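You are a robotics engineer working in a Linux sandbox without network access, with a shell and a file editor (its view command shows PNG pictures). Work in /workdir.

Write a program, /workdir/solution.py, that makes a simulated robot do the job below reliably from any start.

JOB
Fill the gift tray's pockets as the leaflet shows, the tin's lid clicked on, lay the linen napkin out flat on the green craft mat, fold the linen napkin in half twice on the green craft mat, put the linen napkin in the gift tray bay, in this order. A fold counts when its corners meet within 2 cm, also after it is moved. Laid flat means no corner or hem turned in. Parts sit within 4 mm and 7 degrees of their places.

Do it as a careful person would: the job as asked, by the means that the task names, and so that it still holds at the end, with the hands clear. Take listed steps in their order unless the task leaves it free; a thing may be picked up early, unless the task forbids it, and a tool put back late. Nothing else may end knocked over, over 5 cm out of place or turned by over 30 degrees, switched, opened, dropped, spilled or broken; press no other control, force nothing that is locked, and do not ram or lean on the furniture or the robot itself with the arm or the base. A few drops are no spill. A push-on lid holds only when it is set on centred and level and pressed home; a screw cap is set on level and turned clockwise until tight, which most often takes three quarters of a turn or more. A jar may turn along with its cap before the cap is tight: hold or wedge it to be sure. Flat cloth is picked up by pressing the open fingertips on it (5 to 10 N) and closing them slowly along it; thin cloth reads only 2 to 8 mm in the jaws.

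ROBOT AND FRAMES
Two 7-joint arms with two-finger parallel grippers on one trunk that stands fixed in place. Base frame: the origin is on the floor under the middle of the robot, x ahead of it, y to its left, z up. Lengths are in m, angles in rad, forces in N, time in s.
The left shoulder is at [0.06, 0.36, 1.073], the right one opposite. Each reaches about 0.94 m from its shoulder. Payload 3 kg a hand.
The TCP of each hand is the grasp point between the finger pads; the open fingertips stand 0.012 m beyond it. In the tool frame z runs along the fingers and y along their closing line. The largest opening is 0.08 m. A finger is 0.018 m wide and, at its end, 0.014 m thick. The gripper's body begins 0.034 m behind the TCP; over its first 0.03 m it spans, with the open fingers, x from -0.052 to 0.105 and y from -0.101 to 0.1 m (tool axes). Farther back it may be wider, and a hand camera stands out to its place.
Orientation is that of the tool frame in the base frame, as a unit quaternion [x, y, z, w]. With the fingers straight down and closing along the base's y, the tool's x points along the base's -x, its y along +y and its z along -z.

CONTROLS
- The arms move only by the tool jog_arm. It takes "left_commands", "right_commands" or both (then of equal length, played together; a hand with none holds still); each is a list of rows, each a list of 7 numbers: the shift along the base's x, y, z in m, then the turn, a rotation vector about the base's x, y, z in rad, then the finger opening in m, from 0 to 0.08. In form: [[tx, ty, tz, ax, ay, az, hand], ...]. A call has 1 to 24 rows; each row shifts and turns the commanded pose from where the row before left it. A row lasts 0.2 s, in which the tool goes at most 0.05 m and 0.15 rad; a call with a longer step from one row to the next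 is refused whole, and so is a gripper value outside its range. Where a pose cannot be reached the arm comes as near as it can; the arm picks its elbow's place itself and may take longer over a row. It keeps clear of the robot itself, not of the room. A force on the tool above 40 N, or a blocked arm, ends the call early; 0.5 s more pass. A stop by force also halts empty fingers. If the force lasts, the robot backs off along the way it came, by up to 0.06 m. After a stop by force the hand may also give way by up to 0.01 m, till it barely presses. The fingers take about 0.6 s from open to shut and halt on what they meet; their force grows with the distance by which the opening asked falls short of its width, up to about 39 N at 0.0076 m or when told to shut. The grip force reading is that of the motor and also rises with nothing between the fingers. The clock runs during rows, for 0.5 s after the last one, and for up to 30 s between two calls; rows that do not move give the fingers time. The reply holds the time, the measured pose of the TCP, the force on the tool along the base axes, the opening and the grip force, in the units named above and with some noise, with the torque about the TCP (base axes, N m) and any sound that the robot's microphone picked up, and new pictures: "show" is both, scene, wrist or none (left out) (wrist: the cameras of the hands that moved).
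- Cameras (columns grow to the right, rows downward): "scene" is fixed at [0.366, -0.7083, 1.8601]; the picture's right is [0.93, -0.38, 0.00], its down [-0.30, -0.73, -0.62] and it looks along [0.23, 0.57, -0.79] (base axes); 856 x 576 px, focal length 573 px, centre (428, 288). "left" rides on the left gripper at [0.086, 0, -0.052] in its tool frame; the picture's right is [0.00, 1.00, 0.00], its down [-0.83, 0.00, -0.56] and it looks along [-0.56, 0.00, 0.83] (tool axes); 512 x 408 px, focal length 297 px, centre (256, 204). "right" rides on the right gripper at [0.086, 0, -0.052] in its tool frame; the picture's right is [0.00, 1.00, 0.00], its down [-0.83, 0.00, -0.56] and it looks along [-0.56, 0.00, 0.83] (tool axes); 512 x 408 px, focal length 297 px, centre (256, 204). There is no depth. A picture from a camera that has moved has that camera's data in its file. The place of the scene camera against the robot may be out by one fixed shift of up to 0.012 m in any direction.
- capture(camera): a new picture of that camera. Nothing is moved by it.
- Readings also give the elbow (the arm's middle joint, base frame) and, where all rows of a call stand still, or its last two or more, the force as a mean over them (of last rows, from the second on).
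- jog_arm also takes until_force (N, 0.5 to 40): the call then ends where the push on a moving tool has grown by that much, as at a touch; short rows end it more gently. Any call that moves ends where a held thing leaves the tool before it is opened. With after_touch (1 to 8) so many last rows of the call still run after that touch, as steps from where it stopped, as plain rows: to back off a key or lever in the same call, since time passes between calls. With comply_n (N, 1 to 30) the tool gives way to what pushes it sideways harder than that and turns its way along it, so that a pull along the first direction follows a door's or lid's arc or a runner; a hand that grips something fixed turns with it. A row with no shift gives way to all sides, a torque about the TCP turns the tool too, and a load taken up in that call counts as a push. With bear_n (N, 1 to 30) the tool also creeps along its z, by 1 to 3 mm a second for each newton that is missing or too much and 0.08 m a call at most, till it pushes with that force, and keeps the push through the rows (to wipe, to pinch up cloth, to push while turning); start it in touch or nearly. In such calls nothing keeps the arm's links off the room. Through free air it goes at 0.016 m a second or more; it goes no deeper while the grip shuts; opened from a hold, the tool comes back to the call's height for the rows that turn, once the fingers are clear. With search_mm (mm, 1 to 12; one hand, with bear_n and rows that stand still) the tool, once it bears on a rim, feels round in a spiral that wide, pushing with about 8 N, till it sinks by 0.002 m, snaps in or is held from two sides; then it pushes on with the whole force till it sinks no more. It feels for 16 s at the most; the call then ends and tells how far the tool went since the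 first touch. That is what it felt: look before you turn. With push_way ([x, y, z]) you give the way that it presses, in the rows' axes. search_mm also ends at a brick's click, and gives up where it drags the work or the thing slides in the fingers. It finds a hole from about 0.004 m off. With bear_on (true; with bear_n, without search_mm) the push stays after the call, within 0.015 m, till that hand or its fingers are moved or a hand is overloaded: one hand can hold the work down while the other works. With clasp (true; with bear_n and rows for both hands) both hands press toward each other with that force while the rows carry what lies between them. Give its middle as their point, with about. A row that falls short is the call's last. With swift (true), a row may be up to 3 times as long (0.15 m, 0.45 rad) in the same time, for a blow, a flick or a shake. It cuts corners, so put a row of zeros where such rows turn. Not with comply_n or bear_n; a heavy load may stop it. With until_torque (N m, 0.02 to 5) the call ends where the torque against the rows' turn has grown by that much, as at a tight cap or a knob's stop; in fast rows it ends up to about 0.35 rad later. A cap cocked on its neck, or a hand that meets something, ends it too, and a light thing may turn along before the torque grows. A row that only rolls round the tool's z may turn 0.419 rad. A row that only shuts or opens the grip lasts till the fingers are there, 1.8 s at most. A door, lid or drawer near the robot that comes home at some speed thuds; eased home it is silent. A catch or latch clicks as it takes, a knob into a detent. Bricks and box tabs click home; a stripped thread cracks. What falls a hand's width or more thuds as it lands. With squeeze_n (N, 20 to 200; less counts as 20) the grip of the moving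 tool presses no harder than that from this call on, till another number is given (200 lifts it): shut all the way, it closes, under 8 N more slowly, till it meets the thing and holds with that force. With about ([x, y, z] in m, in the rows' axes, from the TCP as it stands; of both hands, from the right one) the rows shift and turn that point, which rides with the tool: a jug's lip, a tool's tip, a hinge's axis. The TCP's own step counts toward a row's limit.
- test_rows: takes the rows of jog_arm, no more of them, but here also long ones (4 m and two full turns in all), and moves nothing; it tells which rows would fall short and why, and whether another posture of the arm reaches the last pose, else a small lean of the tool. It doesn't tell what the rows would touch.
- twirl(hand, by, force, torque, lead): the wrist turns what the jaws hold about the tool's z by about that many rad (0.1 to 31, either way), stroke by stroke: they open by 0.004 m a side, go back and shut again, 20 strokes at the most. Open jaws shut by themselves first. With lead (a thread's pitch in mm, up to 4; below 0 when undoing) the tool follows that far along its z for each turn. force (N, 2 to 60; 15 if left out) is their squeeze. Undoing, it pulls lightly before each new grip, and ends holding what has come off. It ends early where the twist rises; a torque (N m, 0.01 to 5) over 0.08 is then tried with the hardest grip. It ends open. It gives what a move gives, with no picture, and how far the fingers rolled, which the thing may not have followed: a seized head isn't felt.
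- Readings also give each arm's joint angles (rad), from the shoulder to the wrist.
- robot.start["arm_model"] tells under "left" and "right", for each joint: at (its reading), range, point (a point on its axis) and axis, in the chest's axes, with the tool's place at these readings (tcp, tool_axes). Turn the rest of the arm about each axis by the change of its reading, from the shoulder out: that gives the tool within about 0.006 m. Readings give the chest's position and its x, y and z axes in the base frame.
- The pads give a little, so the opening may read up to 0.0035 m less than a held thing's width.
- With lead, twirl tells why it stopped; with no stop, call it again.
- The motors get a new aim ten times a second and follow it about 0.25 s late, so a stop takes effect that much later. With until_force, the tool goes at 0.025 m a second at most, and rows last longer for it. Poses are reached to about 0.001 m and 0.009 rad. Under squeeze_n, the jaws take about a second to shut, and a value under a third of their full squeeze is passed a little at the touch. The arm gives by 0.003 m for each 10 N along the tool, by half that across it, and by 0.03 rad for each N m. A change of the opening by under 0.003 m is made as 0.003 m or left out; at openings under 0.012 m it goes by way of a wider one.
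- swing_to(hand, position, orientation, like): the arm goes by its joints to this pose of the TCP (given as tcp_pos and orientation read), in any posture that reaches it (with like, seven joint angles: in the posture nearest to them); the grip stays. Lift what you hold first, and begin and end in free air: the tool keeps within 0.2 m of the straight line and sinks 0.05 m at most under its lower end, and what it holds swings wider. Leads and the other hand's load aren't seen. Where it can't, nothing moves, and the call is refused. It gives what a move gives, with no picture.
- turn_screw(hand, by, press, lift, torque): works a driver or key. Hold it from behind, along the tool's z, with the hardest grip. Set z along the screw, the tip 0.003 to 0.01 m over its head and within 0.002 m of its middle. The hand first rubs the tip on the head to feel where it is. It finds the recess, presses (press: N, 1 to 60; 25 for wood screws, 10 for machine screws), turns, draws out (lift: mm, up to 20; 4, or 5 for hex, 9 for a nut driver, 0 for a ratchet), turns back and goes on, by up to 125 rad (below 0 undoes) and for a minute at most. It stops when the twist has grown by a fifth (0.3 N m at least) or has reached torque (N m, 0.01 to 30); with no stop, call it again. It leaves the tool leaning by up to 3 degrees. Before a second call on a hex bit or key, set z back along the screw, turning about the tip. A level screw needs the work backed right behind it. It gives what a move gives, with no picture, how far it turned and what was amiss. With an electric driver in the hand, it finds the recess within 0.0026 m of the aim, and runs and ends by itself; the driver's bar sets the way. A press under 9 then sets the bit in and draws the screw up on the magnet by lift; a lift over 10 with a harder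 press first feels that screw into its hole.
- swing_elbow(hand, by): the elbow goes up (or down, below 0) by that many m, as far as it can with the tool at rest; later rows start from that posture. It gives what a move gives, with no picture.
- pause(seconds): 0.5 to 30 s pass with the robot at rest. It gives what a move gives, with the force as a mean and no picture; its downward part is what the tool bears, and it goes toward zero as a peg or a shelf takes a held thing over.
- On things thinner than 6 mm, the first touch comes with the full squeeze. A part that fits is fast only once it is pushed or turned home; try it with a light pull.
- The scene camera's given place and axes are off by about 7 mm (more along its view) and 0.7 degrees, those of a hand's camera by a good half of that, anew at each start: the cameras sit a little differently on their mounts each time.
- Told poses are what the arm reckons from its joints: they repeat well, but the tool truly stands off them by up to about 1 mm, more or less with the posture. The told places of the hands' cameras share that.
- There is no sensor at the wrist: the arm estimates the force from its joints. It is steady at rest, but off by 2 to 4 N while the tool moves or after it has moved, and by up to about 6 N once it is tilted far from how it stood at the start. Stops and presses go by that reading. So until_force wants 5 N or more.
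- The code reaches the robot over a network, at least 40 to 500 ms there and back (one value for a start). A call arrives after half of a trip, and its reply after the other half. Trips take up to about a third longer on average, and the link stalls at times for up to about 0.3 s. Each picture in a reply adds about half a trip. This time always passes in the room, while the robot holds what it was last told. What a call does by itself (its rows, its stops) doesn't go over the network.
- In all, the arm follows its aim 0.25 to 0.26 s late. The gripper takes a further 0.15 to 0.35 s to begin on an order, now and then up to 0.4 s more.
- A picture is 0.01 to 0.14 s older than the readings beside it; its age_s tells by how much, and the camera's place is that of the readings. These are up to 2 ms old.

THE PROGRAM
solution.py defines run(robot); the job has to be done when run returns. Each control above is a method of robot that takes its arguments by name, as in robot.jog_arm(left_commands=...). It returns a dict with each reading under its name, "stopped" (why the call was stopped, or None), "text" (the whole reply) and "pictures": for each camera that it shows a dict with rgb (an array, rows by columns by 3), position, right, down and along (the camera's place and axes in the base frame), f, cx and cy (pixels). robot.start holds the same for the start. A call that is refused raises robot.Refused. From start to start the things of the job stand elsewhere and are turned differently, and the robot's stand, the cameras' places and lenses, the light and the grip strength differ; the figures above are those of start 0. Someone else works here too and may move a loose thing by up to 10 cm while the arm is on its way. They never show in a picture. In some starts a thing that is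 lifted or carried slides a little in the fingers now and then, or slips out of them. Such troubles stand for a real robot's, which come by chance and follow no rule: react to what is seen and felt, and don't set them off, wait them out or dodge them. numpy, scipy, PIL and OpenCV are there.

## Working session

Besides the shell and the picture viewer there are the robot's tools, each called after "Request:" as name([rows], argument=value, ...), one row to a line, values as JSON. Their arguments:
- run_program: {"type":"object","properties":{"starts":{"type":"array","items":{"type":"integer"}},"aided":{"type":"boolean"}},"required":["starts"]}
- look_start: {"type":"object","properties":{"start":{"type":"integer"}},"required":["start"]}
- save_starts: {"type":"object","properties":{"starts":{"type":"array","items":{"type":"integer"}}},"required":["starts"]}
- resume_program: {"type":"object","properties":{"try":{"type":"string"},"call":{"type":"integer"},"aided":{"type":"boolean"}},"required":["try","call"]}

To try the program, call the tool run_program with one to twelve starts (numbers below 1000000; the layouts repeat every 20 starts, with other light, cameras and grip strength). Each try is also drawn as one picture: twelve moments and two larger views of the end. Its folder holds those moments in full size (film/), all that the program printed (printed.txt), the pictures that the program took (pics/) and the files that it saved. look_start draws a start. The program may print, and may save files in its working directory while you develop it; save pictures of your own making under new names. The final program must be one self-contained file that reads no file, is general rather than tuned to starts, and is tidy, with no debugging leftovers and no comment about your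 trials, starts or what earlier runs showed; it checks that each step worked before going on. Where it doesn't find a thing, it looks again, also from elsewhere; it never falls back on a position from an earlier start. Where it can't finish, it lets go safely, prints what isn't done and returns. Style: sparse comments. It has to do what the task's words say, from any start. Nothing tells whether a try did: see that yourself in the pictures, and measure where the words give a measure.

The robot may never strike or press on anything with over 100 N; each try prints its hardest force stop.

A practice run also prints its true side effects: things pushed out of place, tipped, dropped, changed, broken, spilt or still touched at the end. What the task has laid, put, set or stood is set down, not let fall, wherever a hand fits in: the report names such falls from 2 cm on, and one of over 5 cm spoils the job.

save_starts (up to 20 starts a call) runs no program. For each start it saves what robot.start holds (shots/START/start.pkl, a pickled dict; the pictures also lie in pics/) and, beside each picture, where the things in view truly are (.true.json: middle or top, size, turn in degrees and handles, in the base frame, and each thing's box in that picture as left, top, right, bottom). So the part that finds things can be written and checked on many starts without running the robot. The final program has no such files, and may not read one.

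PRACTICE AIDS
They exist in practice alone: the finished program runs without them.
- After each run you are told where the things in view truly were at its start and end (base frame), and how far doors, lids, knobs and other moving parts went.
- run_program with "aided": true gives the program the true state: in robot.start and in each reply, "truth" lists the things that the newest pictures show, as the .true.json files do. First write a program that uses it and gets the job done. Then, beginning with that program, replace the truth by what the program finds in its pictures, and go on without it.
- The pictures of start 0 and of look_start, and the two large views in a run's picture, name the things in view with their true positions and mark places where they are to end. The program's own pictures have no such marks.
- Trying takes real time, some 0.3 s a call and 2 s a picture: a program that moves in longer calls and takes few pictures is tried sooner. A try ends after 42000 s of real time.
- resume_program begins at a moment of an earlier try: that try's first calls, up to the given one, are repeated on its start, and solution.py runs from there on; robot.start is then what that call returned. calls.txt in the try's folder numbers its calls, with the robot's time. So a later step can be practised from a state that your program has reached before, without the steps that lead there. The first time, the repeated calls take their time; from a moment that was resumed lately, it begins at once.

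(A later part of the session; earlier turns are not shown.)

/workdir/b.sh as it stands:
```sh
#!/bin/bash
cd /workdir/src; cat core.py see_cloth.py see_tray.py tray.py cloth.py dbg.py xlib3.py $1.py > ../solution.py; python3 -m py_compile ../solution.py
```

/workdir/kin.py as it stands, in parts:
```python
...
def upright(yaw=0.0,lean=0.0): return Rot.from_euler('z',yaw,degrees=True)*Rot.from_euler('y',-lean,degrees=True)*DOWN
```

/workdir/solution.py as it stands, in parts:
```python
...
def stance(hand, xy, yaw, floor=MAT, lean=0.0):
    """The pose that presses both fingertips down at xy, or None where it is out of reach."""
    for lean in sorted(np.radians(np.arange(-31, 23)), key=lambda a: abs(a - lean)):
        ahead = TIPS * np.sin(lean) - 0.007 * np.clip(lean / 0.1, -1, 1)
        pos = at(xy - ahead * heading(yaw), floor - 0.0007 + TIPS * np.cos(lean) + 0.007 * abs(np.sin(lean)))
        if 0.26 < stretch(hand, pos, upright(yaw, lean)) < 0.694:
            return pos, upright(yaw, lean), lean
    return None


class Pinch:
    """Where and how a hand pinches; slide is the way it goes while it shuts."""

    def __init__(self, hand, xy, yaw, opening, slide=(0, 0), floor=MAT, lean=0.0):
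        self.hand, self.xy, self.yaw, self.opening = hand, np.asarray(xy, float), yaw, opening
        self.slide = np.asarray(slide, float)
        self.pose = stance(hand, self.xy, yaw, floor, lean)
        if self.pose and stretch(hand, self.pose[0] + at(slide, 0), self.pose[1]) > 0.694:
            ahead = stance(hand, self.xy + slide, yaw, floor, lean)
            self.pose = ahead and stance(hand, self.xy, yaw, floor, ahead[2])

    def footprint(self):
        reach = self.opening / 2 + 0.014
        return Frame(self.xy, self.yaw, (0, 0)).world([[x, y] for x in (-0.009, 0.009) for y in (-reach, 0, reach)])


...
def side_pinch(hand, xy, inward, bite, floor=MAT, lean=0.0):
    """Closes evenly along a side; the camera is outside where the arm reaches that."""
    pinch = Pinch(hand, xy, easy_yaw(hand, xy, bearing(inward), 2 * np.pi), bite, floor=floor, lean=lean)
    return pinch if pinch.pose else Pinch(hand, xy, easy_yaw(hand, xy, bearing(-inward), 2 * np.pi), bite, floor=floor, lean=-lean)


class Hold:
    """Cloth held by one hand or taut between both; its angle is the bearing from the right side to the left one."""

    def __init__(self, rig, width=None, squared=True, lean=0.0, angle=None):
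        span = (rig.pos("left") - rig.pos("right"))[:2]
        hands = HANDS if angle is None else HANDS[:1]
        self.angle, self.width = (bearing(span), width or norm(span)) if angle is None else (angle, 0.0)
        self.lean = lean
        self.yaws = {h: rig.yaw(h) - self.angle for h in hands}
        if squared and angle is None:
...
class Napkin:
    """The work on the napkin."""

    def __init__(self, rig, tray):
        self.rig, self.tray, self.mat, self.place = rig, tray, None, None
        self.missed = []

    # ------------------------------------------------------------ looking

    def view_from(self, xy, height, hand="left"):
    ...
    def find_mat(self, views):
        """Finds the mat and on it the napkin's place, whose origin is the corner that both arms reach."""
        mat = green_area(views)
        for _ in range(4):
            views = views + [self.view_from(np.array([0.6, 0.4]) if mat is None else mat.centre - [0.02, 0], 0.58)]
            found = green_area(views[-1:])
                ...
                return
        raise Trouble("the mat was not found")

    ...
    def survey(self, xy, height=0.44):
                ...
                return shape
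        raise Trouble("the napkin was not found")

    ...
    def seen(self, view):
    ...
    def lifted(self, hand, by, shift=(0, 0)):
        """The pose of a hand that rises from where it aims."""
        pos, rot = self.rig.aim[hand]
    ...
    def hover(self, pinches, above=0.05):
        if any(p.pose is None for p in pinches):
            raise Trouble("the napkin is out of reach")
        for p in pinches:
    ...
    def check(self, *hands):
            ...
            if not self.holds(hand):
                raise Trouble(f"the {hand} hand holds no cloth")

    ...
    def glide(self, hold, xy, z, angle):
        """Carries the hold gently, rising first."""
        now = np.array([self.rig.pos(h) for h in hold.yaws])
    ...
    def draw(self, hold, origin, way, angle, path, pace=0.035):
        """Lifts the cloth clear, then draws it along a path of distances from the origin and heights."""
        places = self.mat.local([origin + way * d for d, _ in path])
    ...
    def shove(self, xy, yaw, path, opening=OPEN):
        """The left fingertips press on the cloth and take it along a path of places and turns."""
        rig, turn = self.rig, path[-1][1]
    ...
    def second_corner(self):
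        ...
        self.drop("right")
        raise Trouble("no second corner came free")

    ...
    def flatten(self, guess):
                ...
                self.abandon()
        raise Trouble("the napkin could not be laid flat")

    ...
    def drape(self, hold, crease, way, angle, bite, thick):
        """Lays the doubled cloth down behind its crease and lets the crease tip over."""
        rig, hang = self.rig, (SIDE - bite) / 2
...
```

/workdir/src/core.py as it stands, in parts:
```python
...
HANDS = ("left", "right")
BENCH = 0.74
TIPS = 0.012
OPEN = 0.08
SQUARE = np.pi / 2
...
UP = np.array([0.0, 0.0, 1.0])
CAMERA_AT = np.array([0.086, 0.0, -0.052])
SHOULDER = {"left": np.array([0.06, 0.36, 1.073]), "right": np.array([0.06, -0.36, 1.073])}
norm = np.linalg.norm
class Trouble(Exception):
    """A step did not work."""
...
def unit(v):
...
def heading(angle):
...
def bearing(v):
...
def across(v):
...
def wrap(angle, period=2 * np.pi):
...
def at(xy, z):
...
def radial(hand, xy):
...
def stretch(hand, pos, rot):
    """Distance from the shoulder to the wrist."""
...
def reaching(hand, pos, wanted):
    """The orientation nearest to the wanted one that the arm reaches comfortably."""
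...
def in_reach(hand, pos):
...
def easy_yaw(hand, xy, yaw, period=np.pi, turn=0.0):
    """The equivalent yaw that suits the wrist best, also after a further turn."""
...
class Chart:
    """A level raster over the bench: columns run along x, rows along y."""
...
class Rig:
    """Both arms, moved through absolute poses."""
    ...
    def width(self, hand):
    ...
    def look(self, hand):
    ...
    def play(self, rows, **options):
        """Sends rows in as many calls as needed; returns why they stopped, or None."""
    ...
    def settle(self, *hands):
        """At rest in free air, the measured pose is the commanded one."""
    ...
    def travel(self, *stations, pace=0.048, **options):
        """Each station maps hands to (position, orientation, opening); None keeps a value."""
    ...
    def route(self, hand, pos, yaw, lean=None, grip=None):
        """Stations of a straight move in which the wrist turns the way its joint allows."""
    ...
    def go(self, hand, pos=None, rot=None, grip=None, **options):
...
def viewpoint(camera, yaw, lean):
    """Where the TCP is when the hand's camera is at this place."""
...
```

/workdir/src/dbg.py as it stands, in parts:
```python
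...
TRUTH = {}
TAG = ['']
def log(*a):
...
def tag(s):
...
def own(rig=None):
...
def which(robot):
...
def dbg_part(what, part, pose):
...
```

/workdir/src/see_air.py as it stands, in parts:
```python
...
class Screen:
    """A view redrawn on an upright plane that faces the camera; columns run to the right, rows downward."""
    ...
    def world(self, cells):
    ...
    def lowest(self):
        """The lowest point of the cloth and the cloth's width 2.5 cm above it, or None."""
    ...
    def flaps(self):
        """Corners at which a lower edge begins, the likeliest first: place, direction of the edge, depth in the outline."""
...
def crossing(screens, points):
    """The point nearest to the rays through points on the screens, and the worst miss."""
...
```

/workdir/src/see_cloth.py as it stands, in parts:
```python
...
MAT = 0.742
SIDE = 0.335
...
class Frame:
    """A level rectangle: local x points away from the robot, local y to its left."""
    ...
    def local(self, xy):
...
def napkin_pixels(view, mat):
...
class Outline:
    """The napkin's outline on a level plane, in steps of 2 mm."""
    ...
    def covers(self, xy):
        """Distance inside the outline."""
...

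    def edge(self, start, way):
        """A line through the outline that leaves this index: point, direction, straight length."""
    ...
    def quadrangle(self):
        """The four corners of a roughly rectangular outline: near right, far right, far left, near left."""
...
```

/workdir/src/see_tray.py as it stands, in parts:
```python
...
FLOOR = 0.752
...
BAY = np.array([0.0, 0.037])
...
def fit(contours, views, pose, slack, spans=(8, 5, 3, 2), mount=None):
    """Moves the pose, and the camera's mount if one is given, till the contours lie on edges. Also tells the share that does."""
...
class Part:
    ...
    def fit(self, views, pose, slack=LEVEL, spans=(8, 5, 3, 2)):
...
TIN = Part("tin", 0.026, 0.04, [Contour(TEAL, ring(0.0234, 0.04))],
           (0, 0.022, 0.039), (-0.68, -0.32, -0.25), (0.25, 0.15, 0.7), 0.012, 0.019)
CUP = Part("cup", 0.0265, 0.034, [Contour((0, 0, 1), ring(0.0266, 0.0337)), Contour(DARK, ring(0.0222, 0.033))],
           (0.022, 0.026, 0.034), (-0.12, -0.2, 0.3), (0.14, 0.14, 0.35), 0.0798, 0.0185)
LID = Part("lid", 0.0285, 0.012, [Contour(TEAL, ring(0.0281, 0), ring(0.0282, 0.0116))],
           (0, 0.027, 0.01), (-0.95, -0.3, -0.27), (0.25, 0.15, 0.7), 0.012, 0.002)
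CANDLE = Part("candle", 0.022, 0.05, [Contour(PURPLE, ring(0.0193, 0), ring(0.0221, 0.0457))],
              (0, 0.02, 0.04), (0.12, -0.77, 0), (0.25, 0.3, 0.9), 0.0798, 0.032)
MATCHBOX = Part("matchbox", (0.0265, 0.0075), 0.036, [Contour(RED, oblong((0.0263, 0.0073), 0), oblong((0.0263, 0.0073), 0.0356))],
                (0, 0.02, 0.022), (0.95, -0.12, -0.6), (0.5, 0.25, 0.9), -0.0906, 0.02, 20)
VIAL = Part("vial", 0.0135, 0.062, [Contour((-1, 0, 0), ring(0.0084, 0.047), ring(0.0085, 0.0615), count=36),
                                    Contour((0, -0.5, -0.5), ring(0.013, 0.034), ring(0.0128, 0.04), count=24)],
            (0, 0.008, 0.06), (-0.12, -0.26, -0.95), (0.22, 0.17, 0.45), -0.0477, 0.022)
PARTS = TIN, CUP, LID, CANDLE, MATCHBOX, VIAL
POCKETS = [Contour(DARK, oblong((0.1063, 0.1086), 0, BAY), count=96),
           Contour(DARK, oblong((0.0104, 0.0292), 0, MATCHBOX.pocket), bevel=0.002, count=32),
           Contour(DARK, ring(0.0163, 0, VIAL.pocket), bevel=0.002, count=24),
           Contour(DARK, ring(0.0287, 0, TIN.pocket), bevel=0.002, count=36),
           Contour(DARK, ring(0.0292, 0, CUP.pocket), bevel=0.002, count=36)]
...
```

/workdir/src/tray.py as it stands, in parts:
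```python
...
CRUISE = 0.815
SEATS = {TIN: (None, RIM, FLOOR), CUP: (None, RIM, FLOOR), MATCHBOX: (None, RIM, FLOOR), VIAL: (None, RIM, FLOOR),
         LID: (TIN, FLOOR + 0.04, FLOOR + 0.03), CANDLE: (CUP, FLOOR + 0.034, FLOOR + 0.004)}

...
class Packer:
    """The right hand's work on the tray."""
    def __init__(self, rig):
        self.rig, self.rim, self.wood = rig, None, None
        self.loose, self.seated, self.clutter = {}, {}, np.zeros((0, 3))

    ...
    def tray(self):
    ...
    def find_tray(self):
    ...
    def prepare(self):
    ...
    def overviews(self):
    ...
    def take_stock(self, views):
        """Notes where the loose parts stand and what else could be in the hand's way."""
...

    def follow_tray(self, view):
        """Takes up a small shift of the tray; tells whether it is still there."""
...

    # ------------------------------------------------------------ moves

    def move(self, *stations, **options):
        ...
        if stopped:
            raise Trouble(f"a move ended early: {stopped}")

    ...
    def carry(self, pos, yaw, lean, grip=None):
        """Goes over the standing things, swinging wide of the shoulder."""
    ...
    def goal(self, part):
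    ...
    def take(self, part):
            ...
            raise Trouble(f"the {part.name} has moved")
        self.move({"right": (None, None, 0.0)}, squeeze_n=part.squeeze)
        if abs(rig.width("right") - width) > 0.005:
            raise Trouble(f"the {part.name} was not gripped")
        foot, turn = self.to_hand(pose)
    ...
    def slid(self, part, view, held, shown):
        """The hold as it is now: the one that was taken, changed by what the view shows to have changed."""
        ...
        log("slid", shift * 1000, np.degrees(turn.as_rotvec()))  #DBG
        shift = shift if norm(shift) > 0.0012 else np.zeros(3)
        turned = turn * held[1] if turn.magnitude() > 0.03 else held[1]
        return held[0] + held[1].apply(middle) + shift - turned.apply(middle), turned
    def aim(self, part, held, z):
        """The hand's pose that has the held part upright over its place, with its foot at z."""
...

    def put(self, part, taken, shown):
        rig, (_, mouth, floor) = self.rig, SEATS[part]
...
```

```bash
cd /workdir; python3 - <<'EOF'
s=open('src/tray.py').read()
s=s.replace("LID: (TIN, FLOOR + 0.04, FLOOR + 0.03), CANDLE: (CUP, FLOOR + 0.034, FLOOR + 0.004)}","LID: (TIN, FLOOR + 0.04, FLOOR + 0.031), CANDLE: (CUP, FLOOR + 0.034, FLOOR + 0.005)}")
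s=s.replace("self.loose, self.seated, self.clutter = {}, {}, np.zeros((0, 3))","self.loose, self.seated, self.clutter, self.source = {}, {}, np.zeros((0, 3)), None")
a=s.index("    def follow_tray"); b=s.index("    # ------------------------------------------------------------ moves")
s=s[:a]+'''    def check_tray(self, view):
        contours = [c for c, part in zip(POCKETS, (None, MATCHBOX, VIAL, TIN, CUP)) if part not in self.seated]
        rim, share = fit(contours, [view], self.rim, [0.002, 0.002, 0, 0, 0, 0.01], (6, 4, 2))
        log("tray", (rim[:6] - self.rim)[[0, 1, 5]] * 1000, round(share, 2))  #DBG
        if share < 0.18:
            raise Trouble("the tray has moved")

    def refind_tray(self):
        """Follows the tray, and what sits in it, if it has been moved."""
        rim, before = self.rim, self.tray
        self.find_tray()
        log("refound", (self.rim - rim)[[0, 1, 5]] * 1000)  #DBG
        if norm(self.rim[:2] - rim[:2]) < 0.003 and abs(wrap(self.rim[5] - rim[5])) < 0.025:
            self.rim = rim
        for pose in self.seated.values():
            pose[:2] = self.tray.world(before.local(pose))

'''+s[b:]
s=s.replace('''        self.move({"right": (None, None, 0.0)}, squeeze_n=part.squeeze)
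''','''        self.move({"right": (None, None, 0.0)}, squeeze_n=part.squeeze)
        self.source = rig.pos("right"), rig.yaw("right"), lean
''')
s=s.replace("shift = shift if norm(shift) > 0.0012 else np.zeros(3)","shift = shift if norm(shift) > 0.003 else np.zeros(3)").replace("turn.magnitude() > 0.03","turn.magnitude() > 0.08")
a=s.index("    def put(self")
s=s[:a]+'''    def sink(self, part, taken, shown):
        """Lowers the part into its place; where it lands on the edge, it tries beside that."""
        rig, (_, mouth, floor) = self.rig, SEATS[part]
        view = rig.look("right")
        self.check_tray(view)
        self.move({"right": self.aim(part, self.slid(part, view, taken, shown), mouth + 0.008)}, pace=0.02)
        for aside in (0, 0.003, -0.003, 0, 0.006, -0.006):
            held = self.slid(part, rig.look("right"), taken, shown)
            pos, rot = self.aim(part, held, mouth + 0.003)
            self.move({"right": (pos + at(heading(rig.yaw("right")) * aside, 0), rot)}, pace=0.02)
            rig.travel({"right": (rig.aim["right"][0] - UP * (mouth - floor + 0.009),)}, pace=0.004, until_force=12)
            foot = rig.pos("right") + rig.rot("right").apply(held[0])
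            log("landed", aside, (foot - self.goal(part)[:3]) * 1000)  #DBG
            if foot[2] < floor + 0.008:
                return
            print("~" + part.name, end=" ")  #DBG
            self.move({"right": (rig.pos("right") + UP * (mouth + 0.008 - foot[2]),)}, pace=0.01)
        raise Trouble(f"the {part.name} does not go into its place")

    def let_go(self):
        rig = self.rig
        rig.go("right", grip=max(rig.width("right") + 0.012, 0.03))
        rig.travel({"right": (at(rig.pos("right"), 0.88),)}, pace=0.025)
        self.source = None

    def put(self, part, taken, shown):
        rig = self.rig
        self.sink(part, taken, shown)
        if part is LID:
            rig.travel({"right": (rig.pos("right") - UP * 0.02,)}, pace=0.002, until_force=25)
        self.let_go()
        pose, share = part.fit([rig.look("right")], self.goal(part), [0.003, 0.003, 0, 0, 0, 0.1])
        log("seated", part.name, round(share, 2), (pose - self.goal(part))[[0, 1, 5]] * 1000)  #DBG
        dbg_part("seated", part, pose)  #DBG
        if share < 0.25:
            raise Trouble(f"the {part.name} is not in its place")
        self.seated[part] = pose
        del self.loose[part]

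    def click_lid(self):
        """Presses the lid with the shut fingertips till it is heard or felt to be home."""
        rig, pose = self.rig, self.seated[TIN]
        for force, aside in ((32, 0), (39, 0), (36, 0.014), (36, -0.014)):
            xy = pose[:2] + aside * heading(rig.yaw("right"))
            rig.travel({"right": (at(xy, 0.83), upright(rig.yaw("right")), 0.0)}, {"right": (at(xy, 0.817),)})
            rig.travel({"right": (at(xy, 0.785),)}, pace=0.002, until_force=force)
            height = rig.pos("right")[2] - TIPS - SEATS[LID][2] - LID.height
            log("pressed", height, rig.heard)  #DBG
            rig.travel({"right": (at(xy, 0.86),)})
            if "snap" in rig.heard or (force > 32 and not aside and abs(height) < 0.001):
                return
        raise Trouble("the lid does not click on")

    def set_back(self):
        """Returns what the fingers still hold to where it was taken."""
        rig = self.rig
        if self.source is not None and rig.width("right") > 0.005:
            pos, yaw, lean = self.source
            if norm(rig.pos("right") - pos) > 0.004:
                rig.go("right", at(rig.pos("right"), pos[2] - BENCH + CRUISE))
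                self.carry(pos + UP * (CRUISE - BENCH), yaw, lean)
                rig.go("right", pos + UP * 0.02)
                rig.travel({"right": (pos - UP * 0.002,)}, pace=0.005, until_force=9)
        self.let_go()
        rig.go("right", grip=OPEN)

    def fill(self):
        for part in PARTS:
            for _ in range(6):
                tag(part.name)  #DBG
                try:
                    if part not in self.loose:
                        raise Trouble(f"the {part.name} was not found")
                    self.put(part, *self.take(part))
                    break
                except Trouble as trouble:
                    log("TROUBLE", trouble); print("!", part.name, str(trouble)[-70:-45] if "early" in str(trouble) else str(trouble)[-14:], end="; ")  #DBG
                    self.rig.look("right")  #DBG
                    self.set_back()
                    self.refind_tray()
                    self.take_stock(self.overviews())
            else:
                raise Trouble(f"the {part.name} could not be put in its place")
            if part is LID:
                self.click_lid()
'''
open('src/tray.py','w').write(s)

s=open('src/see_air.py').read()
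s+='''

def hanging_tip(screens):
    """The lowest tip of the cloth and the bearing along which it lies, or None."""
    found = [(s, *low) for s in screens if (low := s.lowest())]
    if len(found) < 2:
        return None
    tip, _ = crossing([f[0] for f in found], [f[1] for f in found])
    tip[2] = min(s.view.pos[2] + (p - s.view.pos)[2] * norm((tip - s.view.pos)[:2]) / norm((p - s.view.pos)[:2]) for s, p, _ in found)
    ways, widths = np.array([(bearing(tip - s.view.pos), width) for s, _, width in found]).T
    log("widths", widths * 1000)  #DBG
    planes = np.radians(np.arange(0, 180, 5))
    shown = np.hypot(np.abs(np.sin(ways - planes[:, None])), 0.2)
    size = np.clip(shown @ widths / np.sum(shown ** 2, 1), 0.042, 0.062)
    return tip, planes[np.argmin(norm(shown * size[:, None] - widths, axis=1))]


def outer_corner(screens):
    """The corner of the outermost flap, the way its lower hem runs and the side on which that lies, or None."""
    best, found = -np.inf, None
    for picks in itertools.product(*[s.flaps()[:3] + [None] for s in screens]):
        used = [(s, *pick) for s, pick in zip(screens, picks) if pick]
        sides = {np.sign(hem @ s.axes[0]) for s, _, hem, _ in used}
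        if len(used) < 2 or len(sides) > 1 or max(u[3] for u in used) < 0.004:
            continue
        tip, miss = crossing([u[0] for u in used], [u[1] for u in used])
        score = tip[2] + 0.012 * len(used) - 3 * miss
        if miss < 0.001 * len(used) and norm((tip - screens[0].top)[:2]) < 0.13 and score > best:
            normals = np.array([unit(np.cross(p - s.view.pos, hem)) for s, p, hem, _ in used])
            hems = np.array([at(heading(a) * np.cos(d), -np.sin(d)) for a in np.radians(np.arange(0, 360, 4)) for d in np.radians(np.arange(-8, 41, 2))])
            hems = hems[np.all([hems @ s.axes[0] * (hem @ s.axes[0]) > 0 for s, _, hem, _ in used], 0)]
            best, found = score, (tip, hems[np.argmin(norm(hems @ normals.T, axis=1))], sides.pop())
            log("corner", len(used), round(miss * 1000, 1), tip, np.degrees(bearing(found[1])).round(), found[2], [u[3] for u in used])  #DBG
    return found
'''
open('src/see_air.py','w').write(s)

s=open('src/see_cloth.py').read()
s=s.replace('''    def edge(self, start, way):''','''    def core(self, depth):
        """The places that lie this far inside the outline, or as far as any does."""
        places = Chart(self.centre, 0.2, 0.008).xy.reshape(-1, 2)
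        depths = np.array([self.covers(xy) for xy in places])
        return places[depths >= min(depth, depths.max())]

    def edge(self, start, way):''')
open('src/see_cloth.py','w').write(s)
EOF
cat > src/cloth.py <<'EOF'


# ---------------------------------------------------------------- handling the napkin

TOUCH = MAT + TIPS
OTHER = {"left": "right", "right": "left"}
FLANK = {"left": 1, "right": -1}
FACING = {"left": np.radians(-90), "right": np.radians(107)}
SWEEP = {"left": np.radians([-125, -58]), "right": np.radians([85, 133])}
HIGHEST = {"left": 1.5, "right": 1.44}
LOWEST = {"left": 1.0, "right": 1.04}
RAISED = np.radians(34)


def aslant(way, pitch):
    """Fingers toward this bearing and this far above level, the camera on top."""
    return upright(way + np.pi, -SQUARE - pitch)


def stance(hand, xy, yaw, floor=MAT, lean=0.0):
    """The pose that presses both fingertips down at xy, or None where it is out of reach."""
    for lean in sorted(np.radians(np.arange(-31, 23)), key=lambda a: abs(a - lean)):
        ahead = TIPS * np.sin(lean) - 0.007 * np.clip(lean / 0.1, -1, 1)
        pos = at(xy - ahead * heading(yaw), floor - 0.0007 + TIPS * np.cos(lean) + 0.007 * abs(np.sin(lean)))
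        if 0.26 < stretch(hand, pos, upright(yaw, lean)) < 0.694:
            return pos, upright(yaw, lean), lean
    return None


class Pinch:
    """Where and how a hand pinches; slide is the way it goes while it shuts."""

    def __init__(self, hand, xy, yaw, opening, slide=(0, 0), floor=MAT, lean=0.0):
        self.hand, self.xy, self.yaw, self.opening = hand, np.asarray(xy, float), yaw, opening
        self.slide = np.asarray(slide, float)
        self.pose = stance(hand, self.xy, yaw, floor, lean)


def side_pinch(hand, xy, inward, bite, floor=MAT, lean=0.0):
    """Closes evenly along a side; the camera is outside where the arm reaches that."""
    pinch = Pinch(hand, xy, easy_yaw(hand, xy, bearing(inward), 2 * np.pi), bite, floor=floor, lean=lean)
    return pinch if pinch.pose else Pinch(hand, xy, easy_yaw(hand, xy, bearing(-inward), 2 * np.pi), bite, floor=floor, lean=-lean)


class Hold:
    """Cloth held by one hand or taut between both; its angle is the bearing from the right side to the left one."""

    def __init__(self, rig, width=None, lean=0.0, angle=None):
        span = (rig.pos("left") - rig.pos("right"))[:2]
        hands = HANDS if angle is None else HANDS[:1]
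        self.angle, self.width = (bearing(span), width or norm(span)) if angle is None else (angle, 0.0)
        self.lean = lean
        self.yaws = {h: rig.yaw(h) - self.angle for h in hands}

    def places(self, xy, angle, width=None):
        half = (width or self.width) / 2 * heading(angle)
        return {h: xy + FLANK[h] * half for h in self.yaws}

    def station(self, xy, heights, angle, width=None):
        station = {}
        for (hand, place), z in zip(self.places(xy, angle, width).items(), np.broadcast_to(heights, 2)):
            station[hand] = at(place, z), reaching(hand, at(place, z), upright(angle + self.yaws[hand], self.lean))
        return station

    def within_reach(self, xy, z, angle):
        for _ in range(40):
            place = self.places(xy, angle).get("right")
            if place is None or in_reach("right", at(place, z)):
                break
            xy = xy - 0.005 * heading(radial("right", place) * (z > 0.9))
        return xy


class Napkin:
    """The work on the napkin."""

    def __init__(self, rig, tray):
        self.rig, self.tray, self.mat, self.place, self.spot = rig, tray, None, None, None

    # ------------------------------------------------------------ looking

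    def view_from(self, xy, height):
        rig, xy, lean = self.rig, np.asarray(xy, float), np.radians(-20)
        yaw = float(np.clip(radial("left", xy), -0.3, 0.3))
        pos = viewpoint(at(xy - heading(yaw) * height * 0.15, MAT + height), yaw, lean)
        while stretch("left", pos, upright(yaw, lean)) > 0.68:
            pos, lean = pos - at(heading(radial("left", pos)) * 0.015, 0), lean + 0.03
        rig.travel(*rig.route("left", pos, yaw, lean, OPEN))
        return rig.look("left")

    def find_mat(self):
        """Finds the mat, the napkin's place at the corner that both arms reach, and the spot where the napkin is hung."""
        views, guess = [], self.tray.world([0.12, 0.48])
        for _ in range(4):
            views.append(self.view_from(guess - [0.02, 0], 0.58))
            for mat in map(green_area, (views[-1:], views)):
                if mat is not None and mat.half.min() > 0.255:
                    self.mat, self.place = mat, Frame(mat.world(0.012 - mat.half), mat.yaw, (0, 0))
                    self.spot = np.array([0.48, np.clip(mat.centre[1] - 0.2, 0.12, 0.17)])
                    while norm(self.place.world([0, SIDE]) - SHOULDER["left"][:2]) < 0.29 or self.place.centre[0] < 0.33:
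                        self.place.centre = self.place.world([0.005, 0])
                    for _ in range(4):
                        if norm(self.place.world([SIDE / 2, 0.012]) - SHOULDER["right"][:2]) > 0.818:
                            self.place.centre = self.place.world([-0.004, -0.004])
                    log("mat", mat.centre, mat.yaw, mat.half, "origin", self.place.centre)  #DBG
                    return
            guess = np.array([0.6, 0.4]) if mat is None else mat.centre
        raise Trouble("the mat was not found")

    def outline(self, view, z):
        mask = napkin_pixels(view, self.mat)
        shape = None if mask is None else Outline(view, mask, z)
        if shape is not None:  #DBG
            log("outline", round(shape.area / SIDE ** 2, 3), shape.centre)  #DBG
        return shape

    def survey(self, xy, height=0.44, z=MAT + 0.002):
        for guess, above in ((xy, height), (self.mat.centre, 0.56), (self.tray.world([0.2, 0.06]), 0.5), (self.tray.centre, 0.5)):
            shape = self.outline(self.view_from(guess, above), z)
            if shape is not None and (shape.seen.mean() < 0.98 or norm(shape.centre - guess) > 0.12):
                shape = self.outline(self.view_from(shape.centre, height + 0.03), z)
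            if shape is not None and shape.area > 0.004:
                return shape
        raise Trouble("the napkin was not found")

    def sight(self, hand, turn, z, top, depth):
        """What the hand's camera, at this height, sees of the hanging cloth from top down."""
        rot = aslant(FACING[hand] + 0.4 * turn, RAISED)
        pos = at(self.spot - 0.27 * heading(FACING[hand] + turn), z) - rot.apply(CAMERA_AT)
        self.move({hand: (at(pos, max(pos[2], LOWEST[hand])), rot, OPEN)}, {"rows": 1})
        return Screen(self.rig.look(hand), at(self.spot, top), depth)

    # ------------------------------------------------------------ moves

    def move(self, *stations, **options):
        stopped = self.rig.travel(*stations, **options)
        if stopped:
            raise Trouble(f"a move ended early: {stopped}")

    def lifted(self, hand, by, shift=(0, 0)):
        """The pose of a hand that rises from where it aims."""
        pos, rot = self.rig.aim[hand]
        return pos + at(shift, by), reaching(hand, pos + at(shift, by), rot)

    def park(self):
        rig = self.rig
        pos = rig.pos("right")
        rig.travel({"right": (at(pos, max(pos[2], 0.88)),)}, *rig.route("right", at([0.40, self.tray.centre[1] - 0.3], 1.0), 0.3, 0.0))

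    def hover(self, pinches, above=0.05):
        if any(p.pose is None for p in pinches):
            raise Trouble("the napkin is out of reach")
        for p in pinches:
            self.move(*self.rig.route(p.hand, p.pose[0] + UP * above, p.yaw, p.pose[2], p.opening))
        self.move({p.hand: (p.pose[0] + UP * 0.016, p.pose[1]) for p in pinches} | {"pace": 0.03})
        self.rig.settle(*(p.hand for p in pinches))

    def pinch(self, *pinches, above=0.05):
        """Sets the fingertips down and closes them along the cloth, without a rest in between."""
        rig, rows = self.rig, {}
        self.hover(pinches, above)
        steps = int(max(p.opening for p in pinches) / 0.0065)
        for p in pinches:
            down = np.r_[p.pose[0] - rig.pos(p.hand), (p.pose[1] * rig.rot(p.hand).inv()).as_rotvec()]
            openings = [*np.linspace(p.opening, 0.013, steps)[1:], 0.0, 0.0, 0.0]
            rows[p.hand] = [[*(down * t), p.opening] for t in (0.4, 0.3, 0.2, 0.1)] + [
                [*(p.slide / len(openings)), 0, 0, 0, 0.02 * (-1) ** i, o] for i, o in enumerate(openings)]
            rig.grip[p.hand] = 0.0
        rig.play(rows, squeeze_n=200)
        for p in pinches: rig.look(p.hand)  #DBG
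        rig.travel({p.hand: (rig.pos(p.hand) + UP * 0.025,) for p in pinches} | {"pace": 0.013})
        self.check(*(p.hand for p in pinches))

    def holds(self, hand):
        return self.rig.grip[hand] < 0.01 and self.rig.width(hand) >= 0.0011

    def check(self, *hands):
        for hand in hands:
            if not self.holds(hand):
                raise Trouble(f"the {hand} hand holds no cloth")

    def drop(self, *hands):
        self.rig.travel({h: (None, None, 0.04) for h in hands}, {h: self.lifted(h, 0.08) for h in hands})

    def abandon(self):
        """Sets down on the mat whatever the hands still hold, and takes them clear."""
        rig = self.rig
        holders = sorted(filter(self.holds, HANDS), key=lambda h: rig.pos(h)[2])
        if max(rig.pos(h)[2] for h in holders or HANDS) < TOUCH + 0.05:
            holders = []
        for hand in HANDS:
            if hand not in holders[-1:]:
                pos = rig.pos(hand)
                aside = at(pos[:2] + [0, FLANK[hand] * 0.12 * (pos[2] > 0.95)], max(pos[2], 0.95))
                rig.travel({hand: (None, None, 0.05)}, {hand: (aside, reaching(hand, aside, rig.rot(hand)))})
        if "right" not in holders[-1:]:
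            self.park()
        if "left" not in holders[-1:]:
            rig.travel(*rig.route("left", at(self.place.world([0.2, 0.42]), 1.15), 0.0))
        for hand in holders[-1:]:
            xy = self.place.world([0.1, 0.08] if hand == "right" else [0.2, 0.2])
            for place, z in ((rig.pos(hand), 1.25), (xy + [0.06, 0], 1.2), (xy, TOUCH + 0.03)):
                rig.travel(*rig.route(hand, at(place, z), radial(hand, place)), pace=0.035)
            self.drop(hand)
            self.park()

    def glide(self, hold, xy, z, angle):
        """Carries the hold gently, rising first."""
        now = np.array([self.rig.pos(h) for h in hold.yaws])
        span = now[0] - now[-1]
        start = np.r_[now.mean(0)[:2], hold.angle, norm(span[:2]), now[0, 2], now[-1, 2]]
        way = np.r_[xy, angle, hold.width, z, z] - start
        n = 4 + int(max(norm(way[:2]) + abs(way[2]) * hold.width / 2, abs(way[2]) * 0.35, abs(way[4])) / 0.03)
        stations = []
        for t in np.arange(1, n + 1) / n:
            s = start + way * np.repeat([0.5 - 0.5 * np.cos(np.pi * t), np.sin(SQUARE * t)], (4, 2))
            stations.append(hold.station(s[:2], s[4:], s[2], s[3]))
        self.move(*stations, {"rows": 3})
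        self.rig.settle(*hold.yaws)
        hold.angle = angle
        self.check(*hold.yaws)

    def draw(self, hold, origin, way, angle, path, pace=0.035):
        """Lifts the cloth clear, then draws it along a path of distances from the origin and heights."""
        places = self.mat.local([origin + way * d for d, _ in path])
        places[:, 0] = np.minimum(places[:, 0], self.mat.half[0] - 0.06)
        path = [(hold.within_reach(xy, TOUCH + z, angle), TOUCH + z, angle) for xy, (_, z) in zip(self.mat.world(places), path)]
        self.glide(hold, *path[0])
        self.rig.look("left")  #DBG
        self.move(*(hold.station(*p) for p in path[1:]), pace=pace)
        self.check(*hold.yaws)

    def shove(self, xy, yaw, path, opening=OPEN):
        """The left fingertips press on the cloth and take it along a path of places and turns."""
        rig, turn = self.rig, path[-1][1]
        yaw = easy_yaw("left", xy, yaw, turn=turn)
        press = Pinch("left", xy, yaw, opening)
        self.hover([press])
        z, stations, last = press.pose[0][2], [], (xy, 0.0)
        for place, turn in path:
            rows = int(max(norm(place - last[0]) / 0.018, abs(turn - last[1]) / 0.12)) + 1
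            stations.append({"left": (at(place, z), upright(yaw + turn)), "rows": rows})
            last = place, turn
        rig.travel({"left": press.pose[:2], "pace": 0.005}, *stations, {"left": (at(last[0], z + 0.06),), "pace": 0.025})

    # ------------------------------------------------------------ opening it out in the air

    def grab(self, shape, heaped):
        """The left hand takes the napkin, a heap by its top and anything else by a pinch, and hangs it up."""
        rig, core = self.rig, shape.core(0.04)
        xy = core[np.argmin(norm(core - (shape.centre if heaped else [0.45, 0.6]), axis=1))]
        floor = MAT + 0.003 * self.tray.holds(xy) + 0.001 * np.clip(SIDE ** 2 / shape.area - 1, 0, 4)
        pinch = Pinch("left", xy, radial("left", xy), 0.06, floor=floor)
        if heaped and pinch.pose:
            self.move(*rig.route("left", pinch.pose[0] + UP * 0.1, pinch.yaw, pinch.pose[2], 0.04))
            for height in (0.04, 0.02):
                if not self.holds("left"):
                    self.move({"left": (None, None, 0.04)}, {"left": (pinch.pose[0] + UP * height,), "pace": 0.015}, {"left": (None, None, 0.0)}, squeeze_n=200)
        if not self.holds("left"):
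            self.pinch(pinch, above=0.08)
        self.move(*rig.route("left", at(xy + 0.25 * (self.spot - xy), 1.2), pinch.yaw), pace=0.035)
        self.move(*rig.route("left", at(self.spot, HIGHEST["left"]), SQUARE, np.radians(-60)), pace=0.035)

    def take(self, hand, point, way, opening):
        """Closes the raised fingers on a point of the hanging cloth; backs off again if they stay empty."""
        way = np.clip(FACING[hand] + wrap(way - FACING[hand], np.pi), *SWEEP[hand])
        back = -at(heading(way), 0.25)
        self.move({hand: (point + 0.08 * back, aslant(way, RAISED), opening)}, {hand: (point + 0.04 * back,), "pace": 0.025},
                  {hand: (point,), "pace": 0.014})
        self.rig.look(hand)  #DBG
        self.move({hand: (None, None, 0.0)}, squeeze_n=200)
        self.rig.look(hand); dbg_take(self.rig, hand, way)  #DBG
        if not self.holds(hand):
            self.move({hand: (None, None, opening)}, {hand: (point + 0.12 * back * [1, 1, 0],)})
        return self.holds(hand)

    def level(self, middle, apart, rots):
        """Swings both hands about each other till they are level, never farther apart than the cloth allows."""
        rig = self.rig
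        start, span = (rig.pos("left") + rig.pos("right")) / 2, rig.pos("left") - rig.pos("right")
        swing = Rot.align_vectors([[0, 1, 0]], [span])[0].as_rotvec()
        turns = {h: (rots[h] * rig.rot(h).inv()).as_rotvec() for h in HANDS}
        stations = []
        for t in np.arange(1, 9) / 8:
            half = Rot.from_rotvec(swing * t).apply(span) * (1 + t * (apart / norm(span) - 1)) / 2
            stations.append({h: (start + t * (middle - start) + FLANK[h] * half, Rot.from_rotvec(turns[h] * t) * rig.rot(h)) for h in HANDS})
        self.move(*stations, pace=0.03)

    def hand_over(self, hand):
        """The hand takes the lowest tip of what the other one holds, which then lets go."""
        rig, holder = self.rig, OTHER[hand]
        tag("tip " + hand)  #DBG
        if rig.rot(hand).apply(UP)[2] < -0.85:
            self.move(*rig.route(hand, at(self.spot + [0, FLANK[hand] * 0.36], 1.12), FACING[hand] + FLANK[hand] * (np.pi - 0.2), -0.35, OPEN))
        for turn in (0, -0.4, 0, -0.4):
            self.move({holder: (at(self.spot, HIGHEST[holder]), aslant(FACING[holder] + turn * (0.7 + 0.3 * (hand == "right")), np.radians(-30)))}, pace=0.025)
            self.check(holder)
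            screens = [self.sight(hand, 0, HIGHEST[holder] - 0.36, HIGHEST[holder] - 0.08, 0.44)]
            z = (screens[0].lowest() or [at(self.spot, 1.1)])[0][2]
            screens += [self.sight(hand, aside, min(z, 1.28), z + 0.14, 0.2) for aside in (-0.42, 0.42)]
            found = hanging_tip(screens)
            dbg_tip(rig, holder, found)  #DBG
            if found is None or norm(found[0][:2] - self.spot) > 0.16 or not 0.15 < HIGHEST[holder] - found[0][2] < 0.485:
                raise Trouble("no tip of the napkin hangs free")
            if self.take(hand, found[0] + UP * V["depth"], found[1], V["open"]):
                break
        self.check(hand)
        rots = {h: aslant(FACING[h], np.radians(-50)) for h in HANDS}
        if hand == "left":
            rots[hand] = Rot.from_euler("y", V["roll"], degrees=True) * rots[hand]
        self.level(at(self.spot, 1.33), min(norm(rig.pos("left") - rig.pos("right")), 0.22), rots)
        self.check(hand)
        self.move({holder: (None, None, 0.05)}, {holder: (at(self.spot + [0, FLANK[holder] * 0.24], 1.3),)})

    def second_corner(self):
        """The right hand takes the outer of the two corners that hang beside the left hand's. Tells the yaw that untwists the hem."""
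        rig, top = self.rig, at(self.spot, 1.41)
        tag("B")  #DBG
        self.move(*rig.route("left", top, SQUARE, 0.0), pace=0.025)
        yaws = list(np.radians([-60, -105, -10, -150]))
        for _ in range(7):
            if not yaws:
                break
            yaw = yaws.pop(0)
            self.move(*rig.route("left", top, yaw, 0.0), {"rows": 8})
            self.check("left")
            found = outer_corner([self.sight("right", turn, top[2] - drop, top[2] - 0.19, 0.18) for turn, drop in ((0, 0.22), (-0.42, 0.32), (0.42, 0.32))])
            dbg_corner(rig, yaw, found)  #DBG
            if found is None or not 0.23 < top[2] - found[0][2] < 0.303:
                continue
            tip, hem, side = found
            way = bearing(hem) + side * np.radians(V["slant"])
            turn = wrap(FACING["right"] - side * 0.25 - way)
            if abs(turn) > 0.4:
                yaws.insert(0, np.clip(yaw + turn, -3.9, 1.55))
            elif self.take("right", tip + V["depth"] * unit(UP + hem), way, V["open2"]):
                wound = wrap(side * (yaw + np.pi - bearing(tip - top)) - 2.6) + 2.6
                return SQUARE + 2 * np.pi * round((yaw - side * wound - SQUARE - bearing(tip - top) - SQUARE) / (2 * np.pi))
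            else:
                yaws.insert(0, yaw)
        return None

    def unfurl(self):
        """Ends with the napkin hanging open from two neighbouring corners."""
        rig = self.rig
        for _ in range(V["swaps"]):
            self.hand_over("right")
            self.hand_over("left")
            yaw = self.second_corner() if rig.width("left") < 0.0045 else None
            if yaw is not None:
                break
            self.move(*rig.route("left", at(self.spot, 1.41), SQUARE, 0.0))
        else:
            raise Trouble("no second corner came free")
        tag("lay")  #DBG
        yaw = float(np.clip(yaw, radial("left", self.place.world([0, SIDE])) - 3.45, SQUARE))
        log("untwist", np.degrees(yaw)); print("u%d" % np.degrees(yaw), end=" ")  #DBG
        self.move(*rig.route("left", rig.pos("left") - UP * 0.02, yaw, 0.0))
        yaws, lean = {"left": yaw, "right": np.radians(-60)}, np.radians(-15)
        self.level(at(self.spot + [0, 0.03], 1.2), 0.29, {h: upright(yaws[h], lean) for h in HANDS})
        self.check(*HANDS)
        hold = Hold(rig, SIDE - 1.5 * V["depth"] - 0.004, lean)
        hold.yaws = {h: yaws[h] - SQUARE for h in HANDS}
        return hold

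    def lay(self, hold):
        """Draws the napkin out on the mat toward the robot."""
        self.draw(hold, self.place.world([0.012, SIDE / 2]), -heading(self.mat.yaw), self.mat.yaw + SQUARE,
                  [(-0.41, 0.365), (-0.345, 0.29), (-0.16, 0.135), (-0.035, 0.045), (0, 0.026)])
        self.rig.look("left"); self.rig.look("right")  #DBG
        self.drop(*HANDS)
        self.park()

    def is_flat(self, shape):
        quad = shape.quadrangle()
        if quad is None:
            return False
        sides = norm(quad - np.roll(quad, 1, 0), axis=1)
        dent = max(abs(cv2.pointPolygonTest(np.float32(quad * 1000), tuple(map(float, p * 1000)), True)) for p in shape.points) / 1000
        log("flat?", sides, dent, shape.area / SIDE ** 2, self.place.local(quad).ravel())  #DBG
        return sides.min() > SIDE - 0.018 and dent < 0.012 and shape.area > 0.93 * SIDE ** 2 and self.mat.holds(quad, -0.01).all()

    def flatten(self, shape, heaped):
        for _ in range(V["rounds"]):
            try:
                tag("grab")  #DBG
                self.grab(shape, heaped)
                self.lay(self.unfurl())
                heaped = False
            except Trouble as trouble:
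                log("TROUBLE", trouble); print("!" + TAG[0], str(trouble)[-18:] if "early" not in str(trouble) else str(trouble)[20:70], end="; ")  #DBG
                self.abandon()
                heaped = not heaped or shape.area > 0.5 * SIDE ** 2
            tag("o")  #DBG
            shape = self.survey(self.place.world([0.17, 0.19]))
            status()  #DBG
            if self.is_flat(shape):
                return shape
        raise Trouble("the napkin could not be laid flat")

    # ------------------------------------------------------------ folding

    def drape(self, hold, crease, way, angle, bite, thick):
        """Lays the doubled cloth down behind its crease and lets the crease tip over."""
        rig, hang = self.rig, (SIDE - bite) / 2
        self.draw(hold, crease - way * bite / 2, way, angle,
                  [(-hang - 0.05, hang + 0.03), (-hang - 0.005, hang - 0.02), (-0.075, 0.075), (-0.025, 0.03), (0, thick + 0.004)], 0.03)
        rig.look("left")  #DBG
        rig.travel({h: (rig.aim[h][0] + at(way * 0.012, 0.002), None, 0.03) for h in hold.yaws} | {"rows": 4})
        rig.travel({h: self.lifted(h, 0.012, way * 0.04) for h in hold.yaws} | {"pace": 0.015},
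                   {h: self.lifted(h, 0.1, way * 0.04) for h in hold.yaws})

    def first_fold(self, shape):
        """Both hands lift the napkin by the middles of its side hems."""
        tag("F1")  #DBG
        quad = shape.quadrangle()
        ends = {"right": quad[:2].mean(0), "left": quad[2:].mean(0)}
        line = unit(ends["left"] - ends["right"])
        self.pinch(*(side_pinch(h, ends[h] - FLANK[h] * line * 0.012, -FLANK[h] * line, V["b1"]) for h in HANDS[::-1]), above=0.04)
        crease = self.place.world([max(0.04, 0.42 - self.place.centre[0]), 0.18])
        self.drape(Hold(self.rig), crease, -heading(self.mat.yaw), self.mat.yaw + SQUARE, V["b1"], 0.003)
        self.park()
        tag("o1")  #DBG
        return self.survey(crease + [0.085, 0], 0.38, MAT + 0.003)

    def second_fold(self, shape):
        """The left hand lifts the strip by its middle."""
        tag("F2")  #DBG
        quad, bite, way = shape.quadrangle(), V["b2"], across(heading(self.mat.yaw))
        if quad is None:
            raise Trouble("the strip is out of shape")
        middle, angle = quad.mean(0), bearing(quad[2:].mean(0) - quad[:2].mean(0)) - SQUARE
        if V["f2"] == "one":
            self.pinch(Pinch("left", middle, angle, bite, floor=MAT + 0.001))
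            crease = self.place.world([0.18, 0.3])
            self.drape(Hold(self.rig, angle=angle), crease, way, self.mat.yaw, bite, 0.006)
        else:
            turn, way = wrap(self.mat.yaw + SQUARE - angle), -heading(self.mat.yaw)
            self.shove(middle, angle, [(self.place.world([0.185, 0.19]), 0.3 * turn), (self.place.world([0.185, 0.17]), 0.7 * turn),
                                       (self.place.world([0.17, 0.085 if self.place.centre[1] > 0.2 else 0.1]), turn)])
            tag("o1b")  #DBG
            quad = self.survey(self.place.world([0.17, 0.1]), 0.38, MAT + 0.003).quadrangle(); dbg_gaps(2)
            tag("F2")  #DBG
            ends = {"right": quad[:2].mean(0), "left": quad[2:].mean(0)}
            line = across(unit(quad[1:3].mean(0) - quad[[0, 3]].mean(0)))
            lean = float(np.arcsin(max(0.262 - (norm(ends["left"] - ends["right"]) - 0.03), 0) / 0.38))
            self.pinch(*(side_pinch(h, quad.mean(0) + line * (line @ (ends[h] - quad.mean(0)) - FLANK[h] * 0.016), -FLANK[h] * line, bite, MAT + 0.001, lean) for h in HANDS[::-1]), above=0.04)
            crease = self.place.world([max(0.04, 0.42 - self.place.centre[0]), 0.11])
            self.drape(Hold(self.rig, lean=lean), crease, way, self.mat.yaw + SQUARE, bite, 0.006)
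            self.park()
        tag("o2")  #DBG
        return self.survey(crease - way * 0.085, 0.28, MAT + 0.005), way

    def stow(self, shape, out):
        """Takes the packet by its last crease, which faces out, and draws it out in the bay."""
        tag("T")  #DBG
        rig, quad, inner = self.rig, shape.quadrangle(), V["inner"]
        if quad is None:
            raise Trouble("the packet is out of shape")
        a, b = max(zip(quad, np.roll(quad, -1, 0)), key=lambda side: (side[0] + side[1]) @ out)
        out, opening = -across(unit(b - a)), inner + 0.012
        hang = 2 * ((a + b) / 2 - quad.mean(0)) @ out - inner
        xy, angle = (a + b) / 2 + out * (opening / 2 - inner), bearing(out) - SQUARE
        turn = wrap(self.tray.yaw - angle)
        self.pinch(Pinch("left", xy, easy_yaw("left", xy, angle, turn=turn), opening, -out * (opening - 0.008) / 2, MAT + 0.003))
        log("T width", rig.width("left"))  #DBG
        hold, way = Hold(rig, angle=angle), across(heading(self.tray.yaw))
        self.glide(hold, rig.pos("left")[:2] - out * hang * 0.7, TOUCH + hang + 0.07, angle)
        self.draw(hold, self.tray.world(BAY) + way * (hang - inner) / 2, way, angle + turn,
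                  [(-hang - 0.025, hang + 0.07), (-hang - 0.02, hang + 0.02), (-hang + 0.005, hang - 0.015), (-0.06, 0.065), (-0.02, 0.032), (0, 0.02)], 0.025)
        rig.look("left")  #DBG
        rig.travel({"left": (rig.aim["left"][0] + at(way * 0.012, 0), None, 0.035), "rows": 4})
        rig.travel({"left": self.lifted("left", 0.008, way * 0.035), "pace": 0.015}, {"left": self.lifted("left", 0.1, way * 0.035)})
        tag("o3")  #DBG
        return self.survey(self.tray.world(BAY), 0.3, MAT + 0.008)
EOF
cat > src/xlib3.py <<'EOF'
import os
V = dict(depth=0.013, open=0.075, open2=0.03, roll=30, slant=30, swaps=2, rounds=2, b1=0.06, b2=0.07, f2='one', inner=0.035)
RUN = int(os.path.basename(os.getcwd())[:3]) if os.path.basename(os.getcwd())[:3].isdigit() else 0
ORDER = [3, 13, 0, 10, 8, 5, 1, 9, 14, 4, 11, 6]
def aided(f):
    return lambda *a: f(*a) if 'linen napkin' in TRUTH else None
@aided
def status():
    print('=%.2f' % TRUTH['linen napkin']['lies_open'], end=' ')
@aided
def dbg_gaps(n=6):
    c = own(); d = sorted((1000 * norm(c[i] - c[j]), i, j) for i in range(4) for j in range(i))[:n]
    log('GAPS', TAG[0], (c - c.mean(0)).ravel() * 1000, TRUTH['linen napkin']['top_z'])
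    print(TAG[0], [int(x[0]) for x in d[-2:]], 'h%d' % (1000 * (TRUTH['linen napkin']['top_z'] - MAT)), end=' ')
@aided
def dbg_tip(rig, holder, found):
    c = own(); log('TIP', holder, 'hang', np.sort(rig.pos(holder)[2] - c[:, 2]) * 1000, found and ((found[0] - c[np.argmin(c[:, 2])]) * 1000).round(), found and np.degrees(found[1]))
@aided
def dbg_take(rig, hand, way):
    d = 1000 * norm(own() - rig.pos(hand), axis=1).min(); log('TAKE', hand, np.degrees(way).round(), rig.width(hand), d)
    print('%s%d/%d' % (hand[0] if TAG[0] != 'B' else 'B', 1e4 * rig.width(hand), d), end=' ')
@aided
def dbg_corner(rig, yaw, found):
    c = own(); c = c[np.argsort(-c[:, 2])]; p = rig.pos('left')
    log('CORNER yaw', np.degrees(yaw).round(), 'B', ((c[1] - p) * 1000).round(), 'D', ((c[2] - p) * 1000).round(), found and ('err', ((found[0] - c[1]) * 1000).round().tolist(), round(np.degrees(bearing(found[1]))), int(found[2])))
    print('.' if found else '?', end='')
def setup(robot, M):
    rig = Rig(robot); M = np.array(M)
    nap = Napkin(rig, Frame(M + [-0.12, -0.48], 0, (0.113, 0.152))); nap.mat = Frame(M, 0, (0.265, 0.29))
    nap.place = Frame([max(M[0] - 0.253, 0.335), M[1] - 0.278], 0, (0, 0)); nap.spot = np.array([0.48, np.clip(M[1] - 0.2, 0.12, 0.17)])
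    return rig, nap
def guarded(f):
    def run(robot):
        try: f(robot)
        except Trouble as e: log('TROUBLE', e); print('END', TAG[0], str(e)[:80])
        except Exception: log(traceback.format_exc()); print(traceback.format_exc()[-400:])
    return run
def begin(robot, fill=False):
    rig = Rig(robot); packer = Packer(rig); tag('prep'); packer.prepare()
    if fill: packer.fill(); print('filled', end=' ')
    nap = Napkin(rig, packer.tray); tag('mat'); nap.park(); nap.find_mat()
    return rig, nap
def folds(nap, shape):
    shape = nap.first_fold(shape); dbg_gaps(2); log('QUAD', shape.quadrangle())
    shape, out = nap.second_fold(shape); dbg_gaps(); log('QUAD', shape.quadrangle())
    shape = nap.stow(shape, out); dbg_gaps(); log('QUAD', shape.quadrangle(), 'bay', nap.tray.world(BAY))
    return shape
EOF
cat > src/x22.py <<'EOF'
VAR = {k: dict(f2=['one', 'two', 'one'][i % 3], inner=[0.025, 0.035, 0.05][(i // 3) % 3], b2=[0.05, 0.075][i % 2], roll=30) for i, k in enumerate(ORDER)}
@guarded
def run(robot):
    V.update(VAR[which(robot)]); log(V); rig, nap = begin(robot)
    tag('o'); shape = nap.flatten(nap.survey(nap.tray.world([0.21, 0.065])), True); print('@%d' % rig.ncall, end=' ')
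    folds(nap, shape)
EOF
sed -i 's/see_cloth.py see_tray.py/see_cloth.py see_air.py see_tray.py/' b.sh; ./b.sh x22; sed -n 60,90p mock.py
```

```text
    if t=='o1': out(W([[.215,.02],[.215,.02],[.215,.355],[.215,.355]])); return W([.05,.02]+sq*[.165,.335])
    if t in('o1b','F2'): out(W([[.335,.168],[.335,.168],[.0,.168],[.0,.168]])); return W([.0,.003]+sq*[.335,.165])
    if t in('o2','T'): return out(W([.05,.03]+sq*.165))
    if t=='o3': return s.M+[-0.2,-0.52]+sq*0.167
    return W(sq*0.335)
if __name__=='__main__':
    src=open('/workdir/solution.py').read(); os.chdir('/workdir/mockdir')
    for k in map(int,sys.argv[1:]):
        g={}; exec(compile(src,'solution','exec'),g); g['NAP']=[]; g['ROUND']=[0]; t0=g['tag']; g['tag']=lambda t,g=g,t0=t0:(t0(t),g['ROUND'].__setitem__(0,g['ROUND'][0]+(t=='o')))
        init=g['Napkin'].__init__
        def ini(self,*a,init=init,g=g): init(self,*a); g['NAP'].append(self)
        g['Napkin'].__init__=ini
        m=Mock(k,g); m.shape=shape; print('start',k); g['run'](m); print(' t',round(m.st['t']))
```

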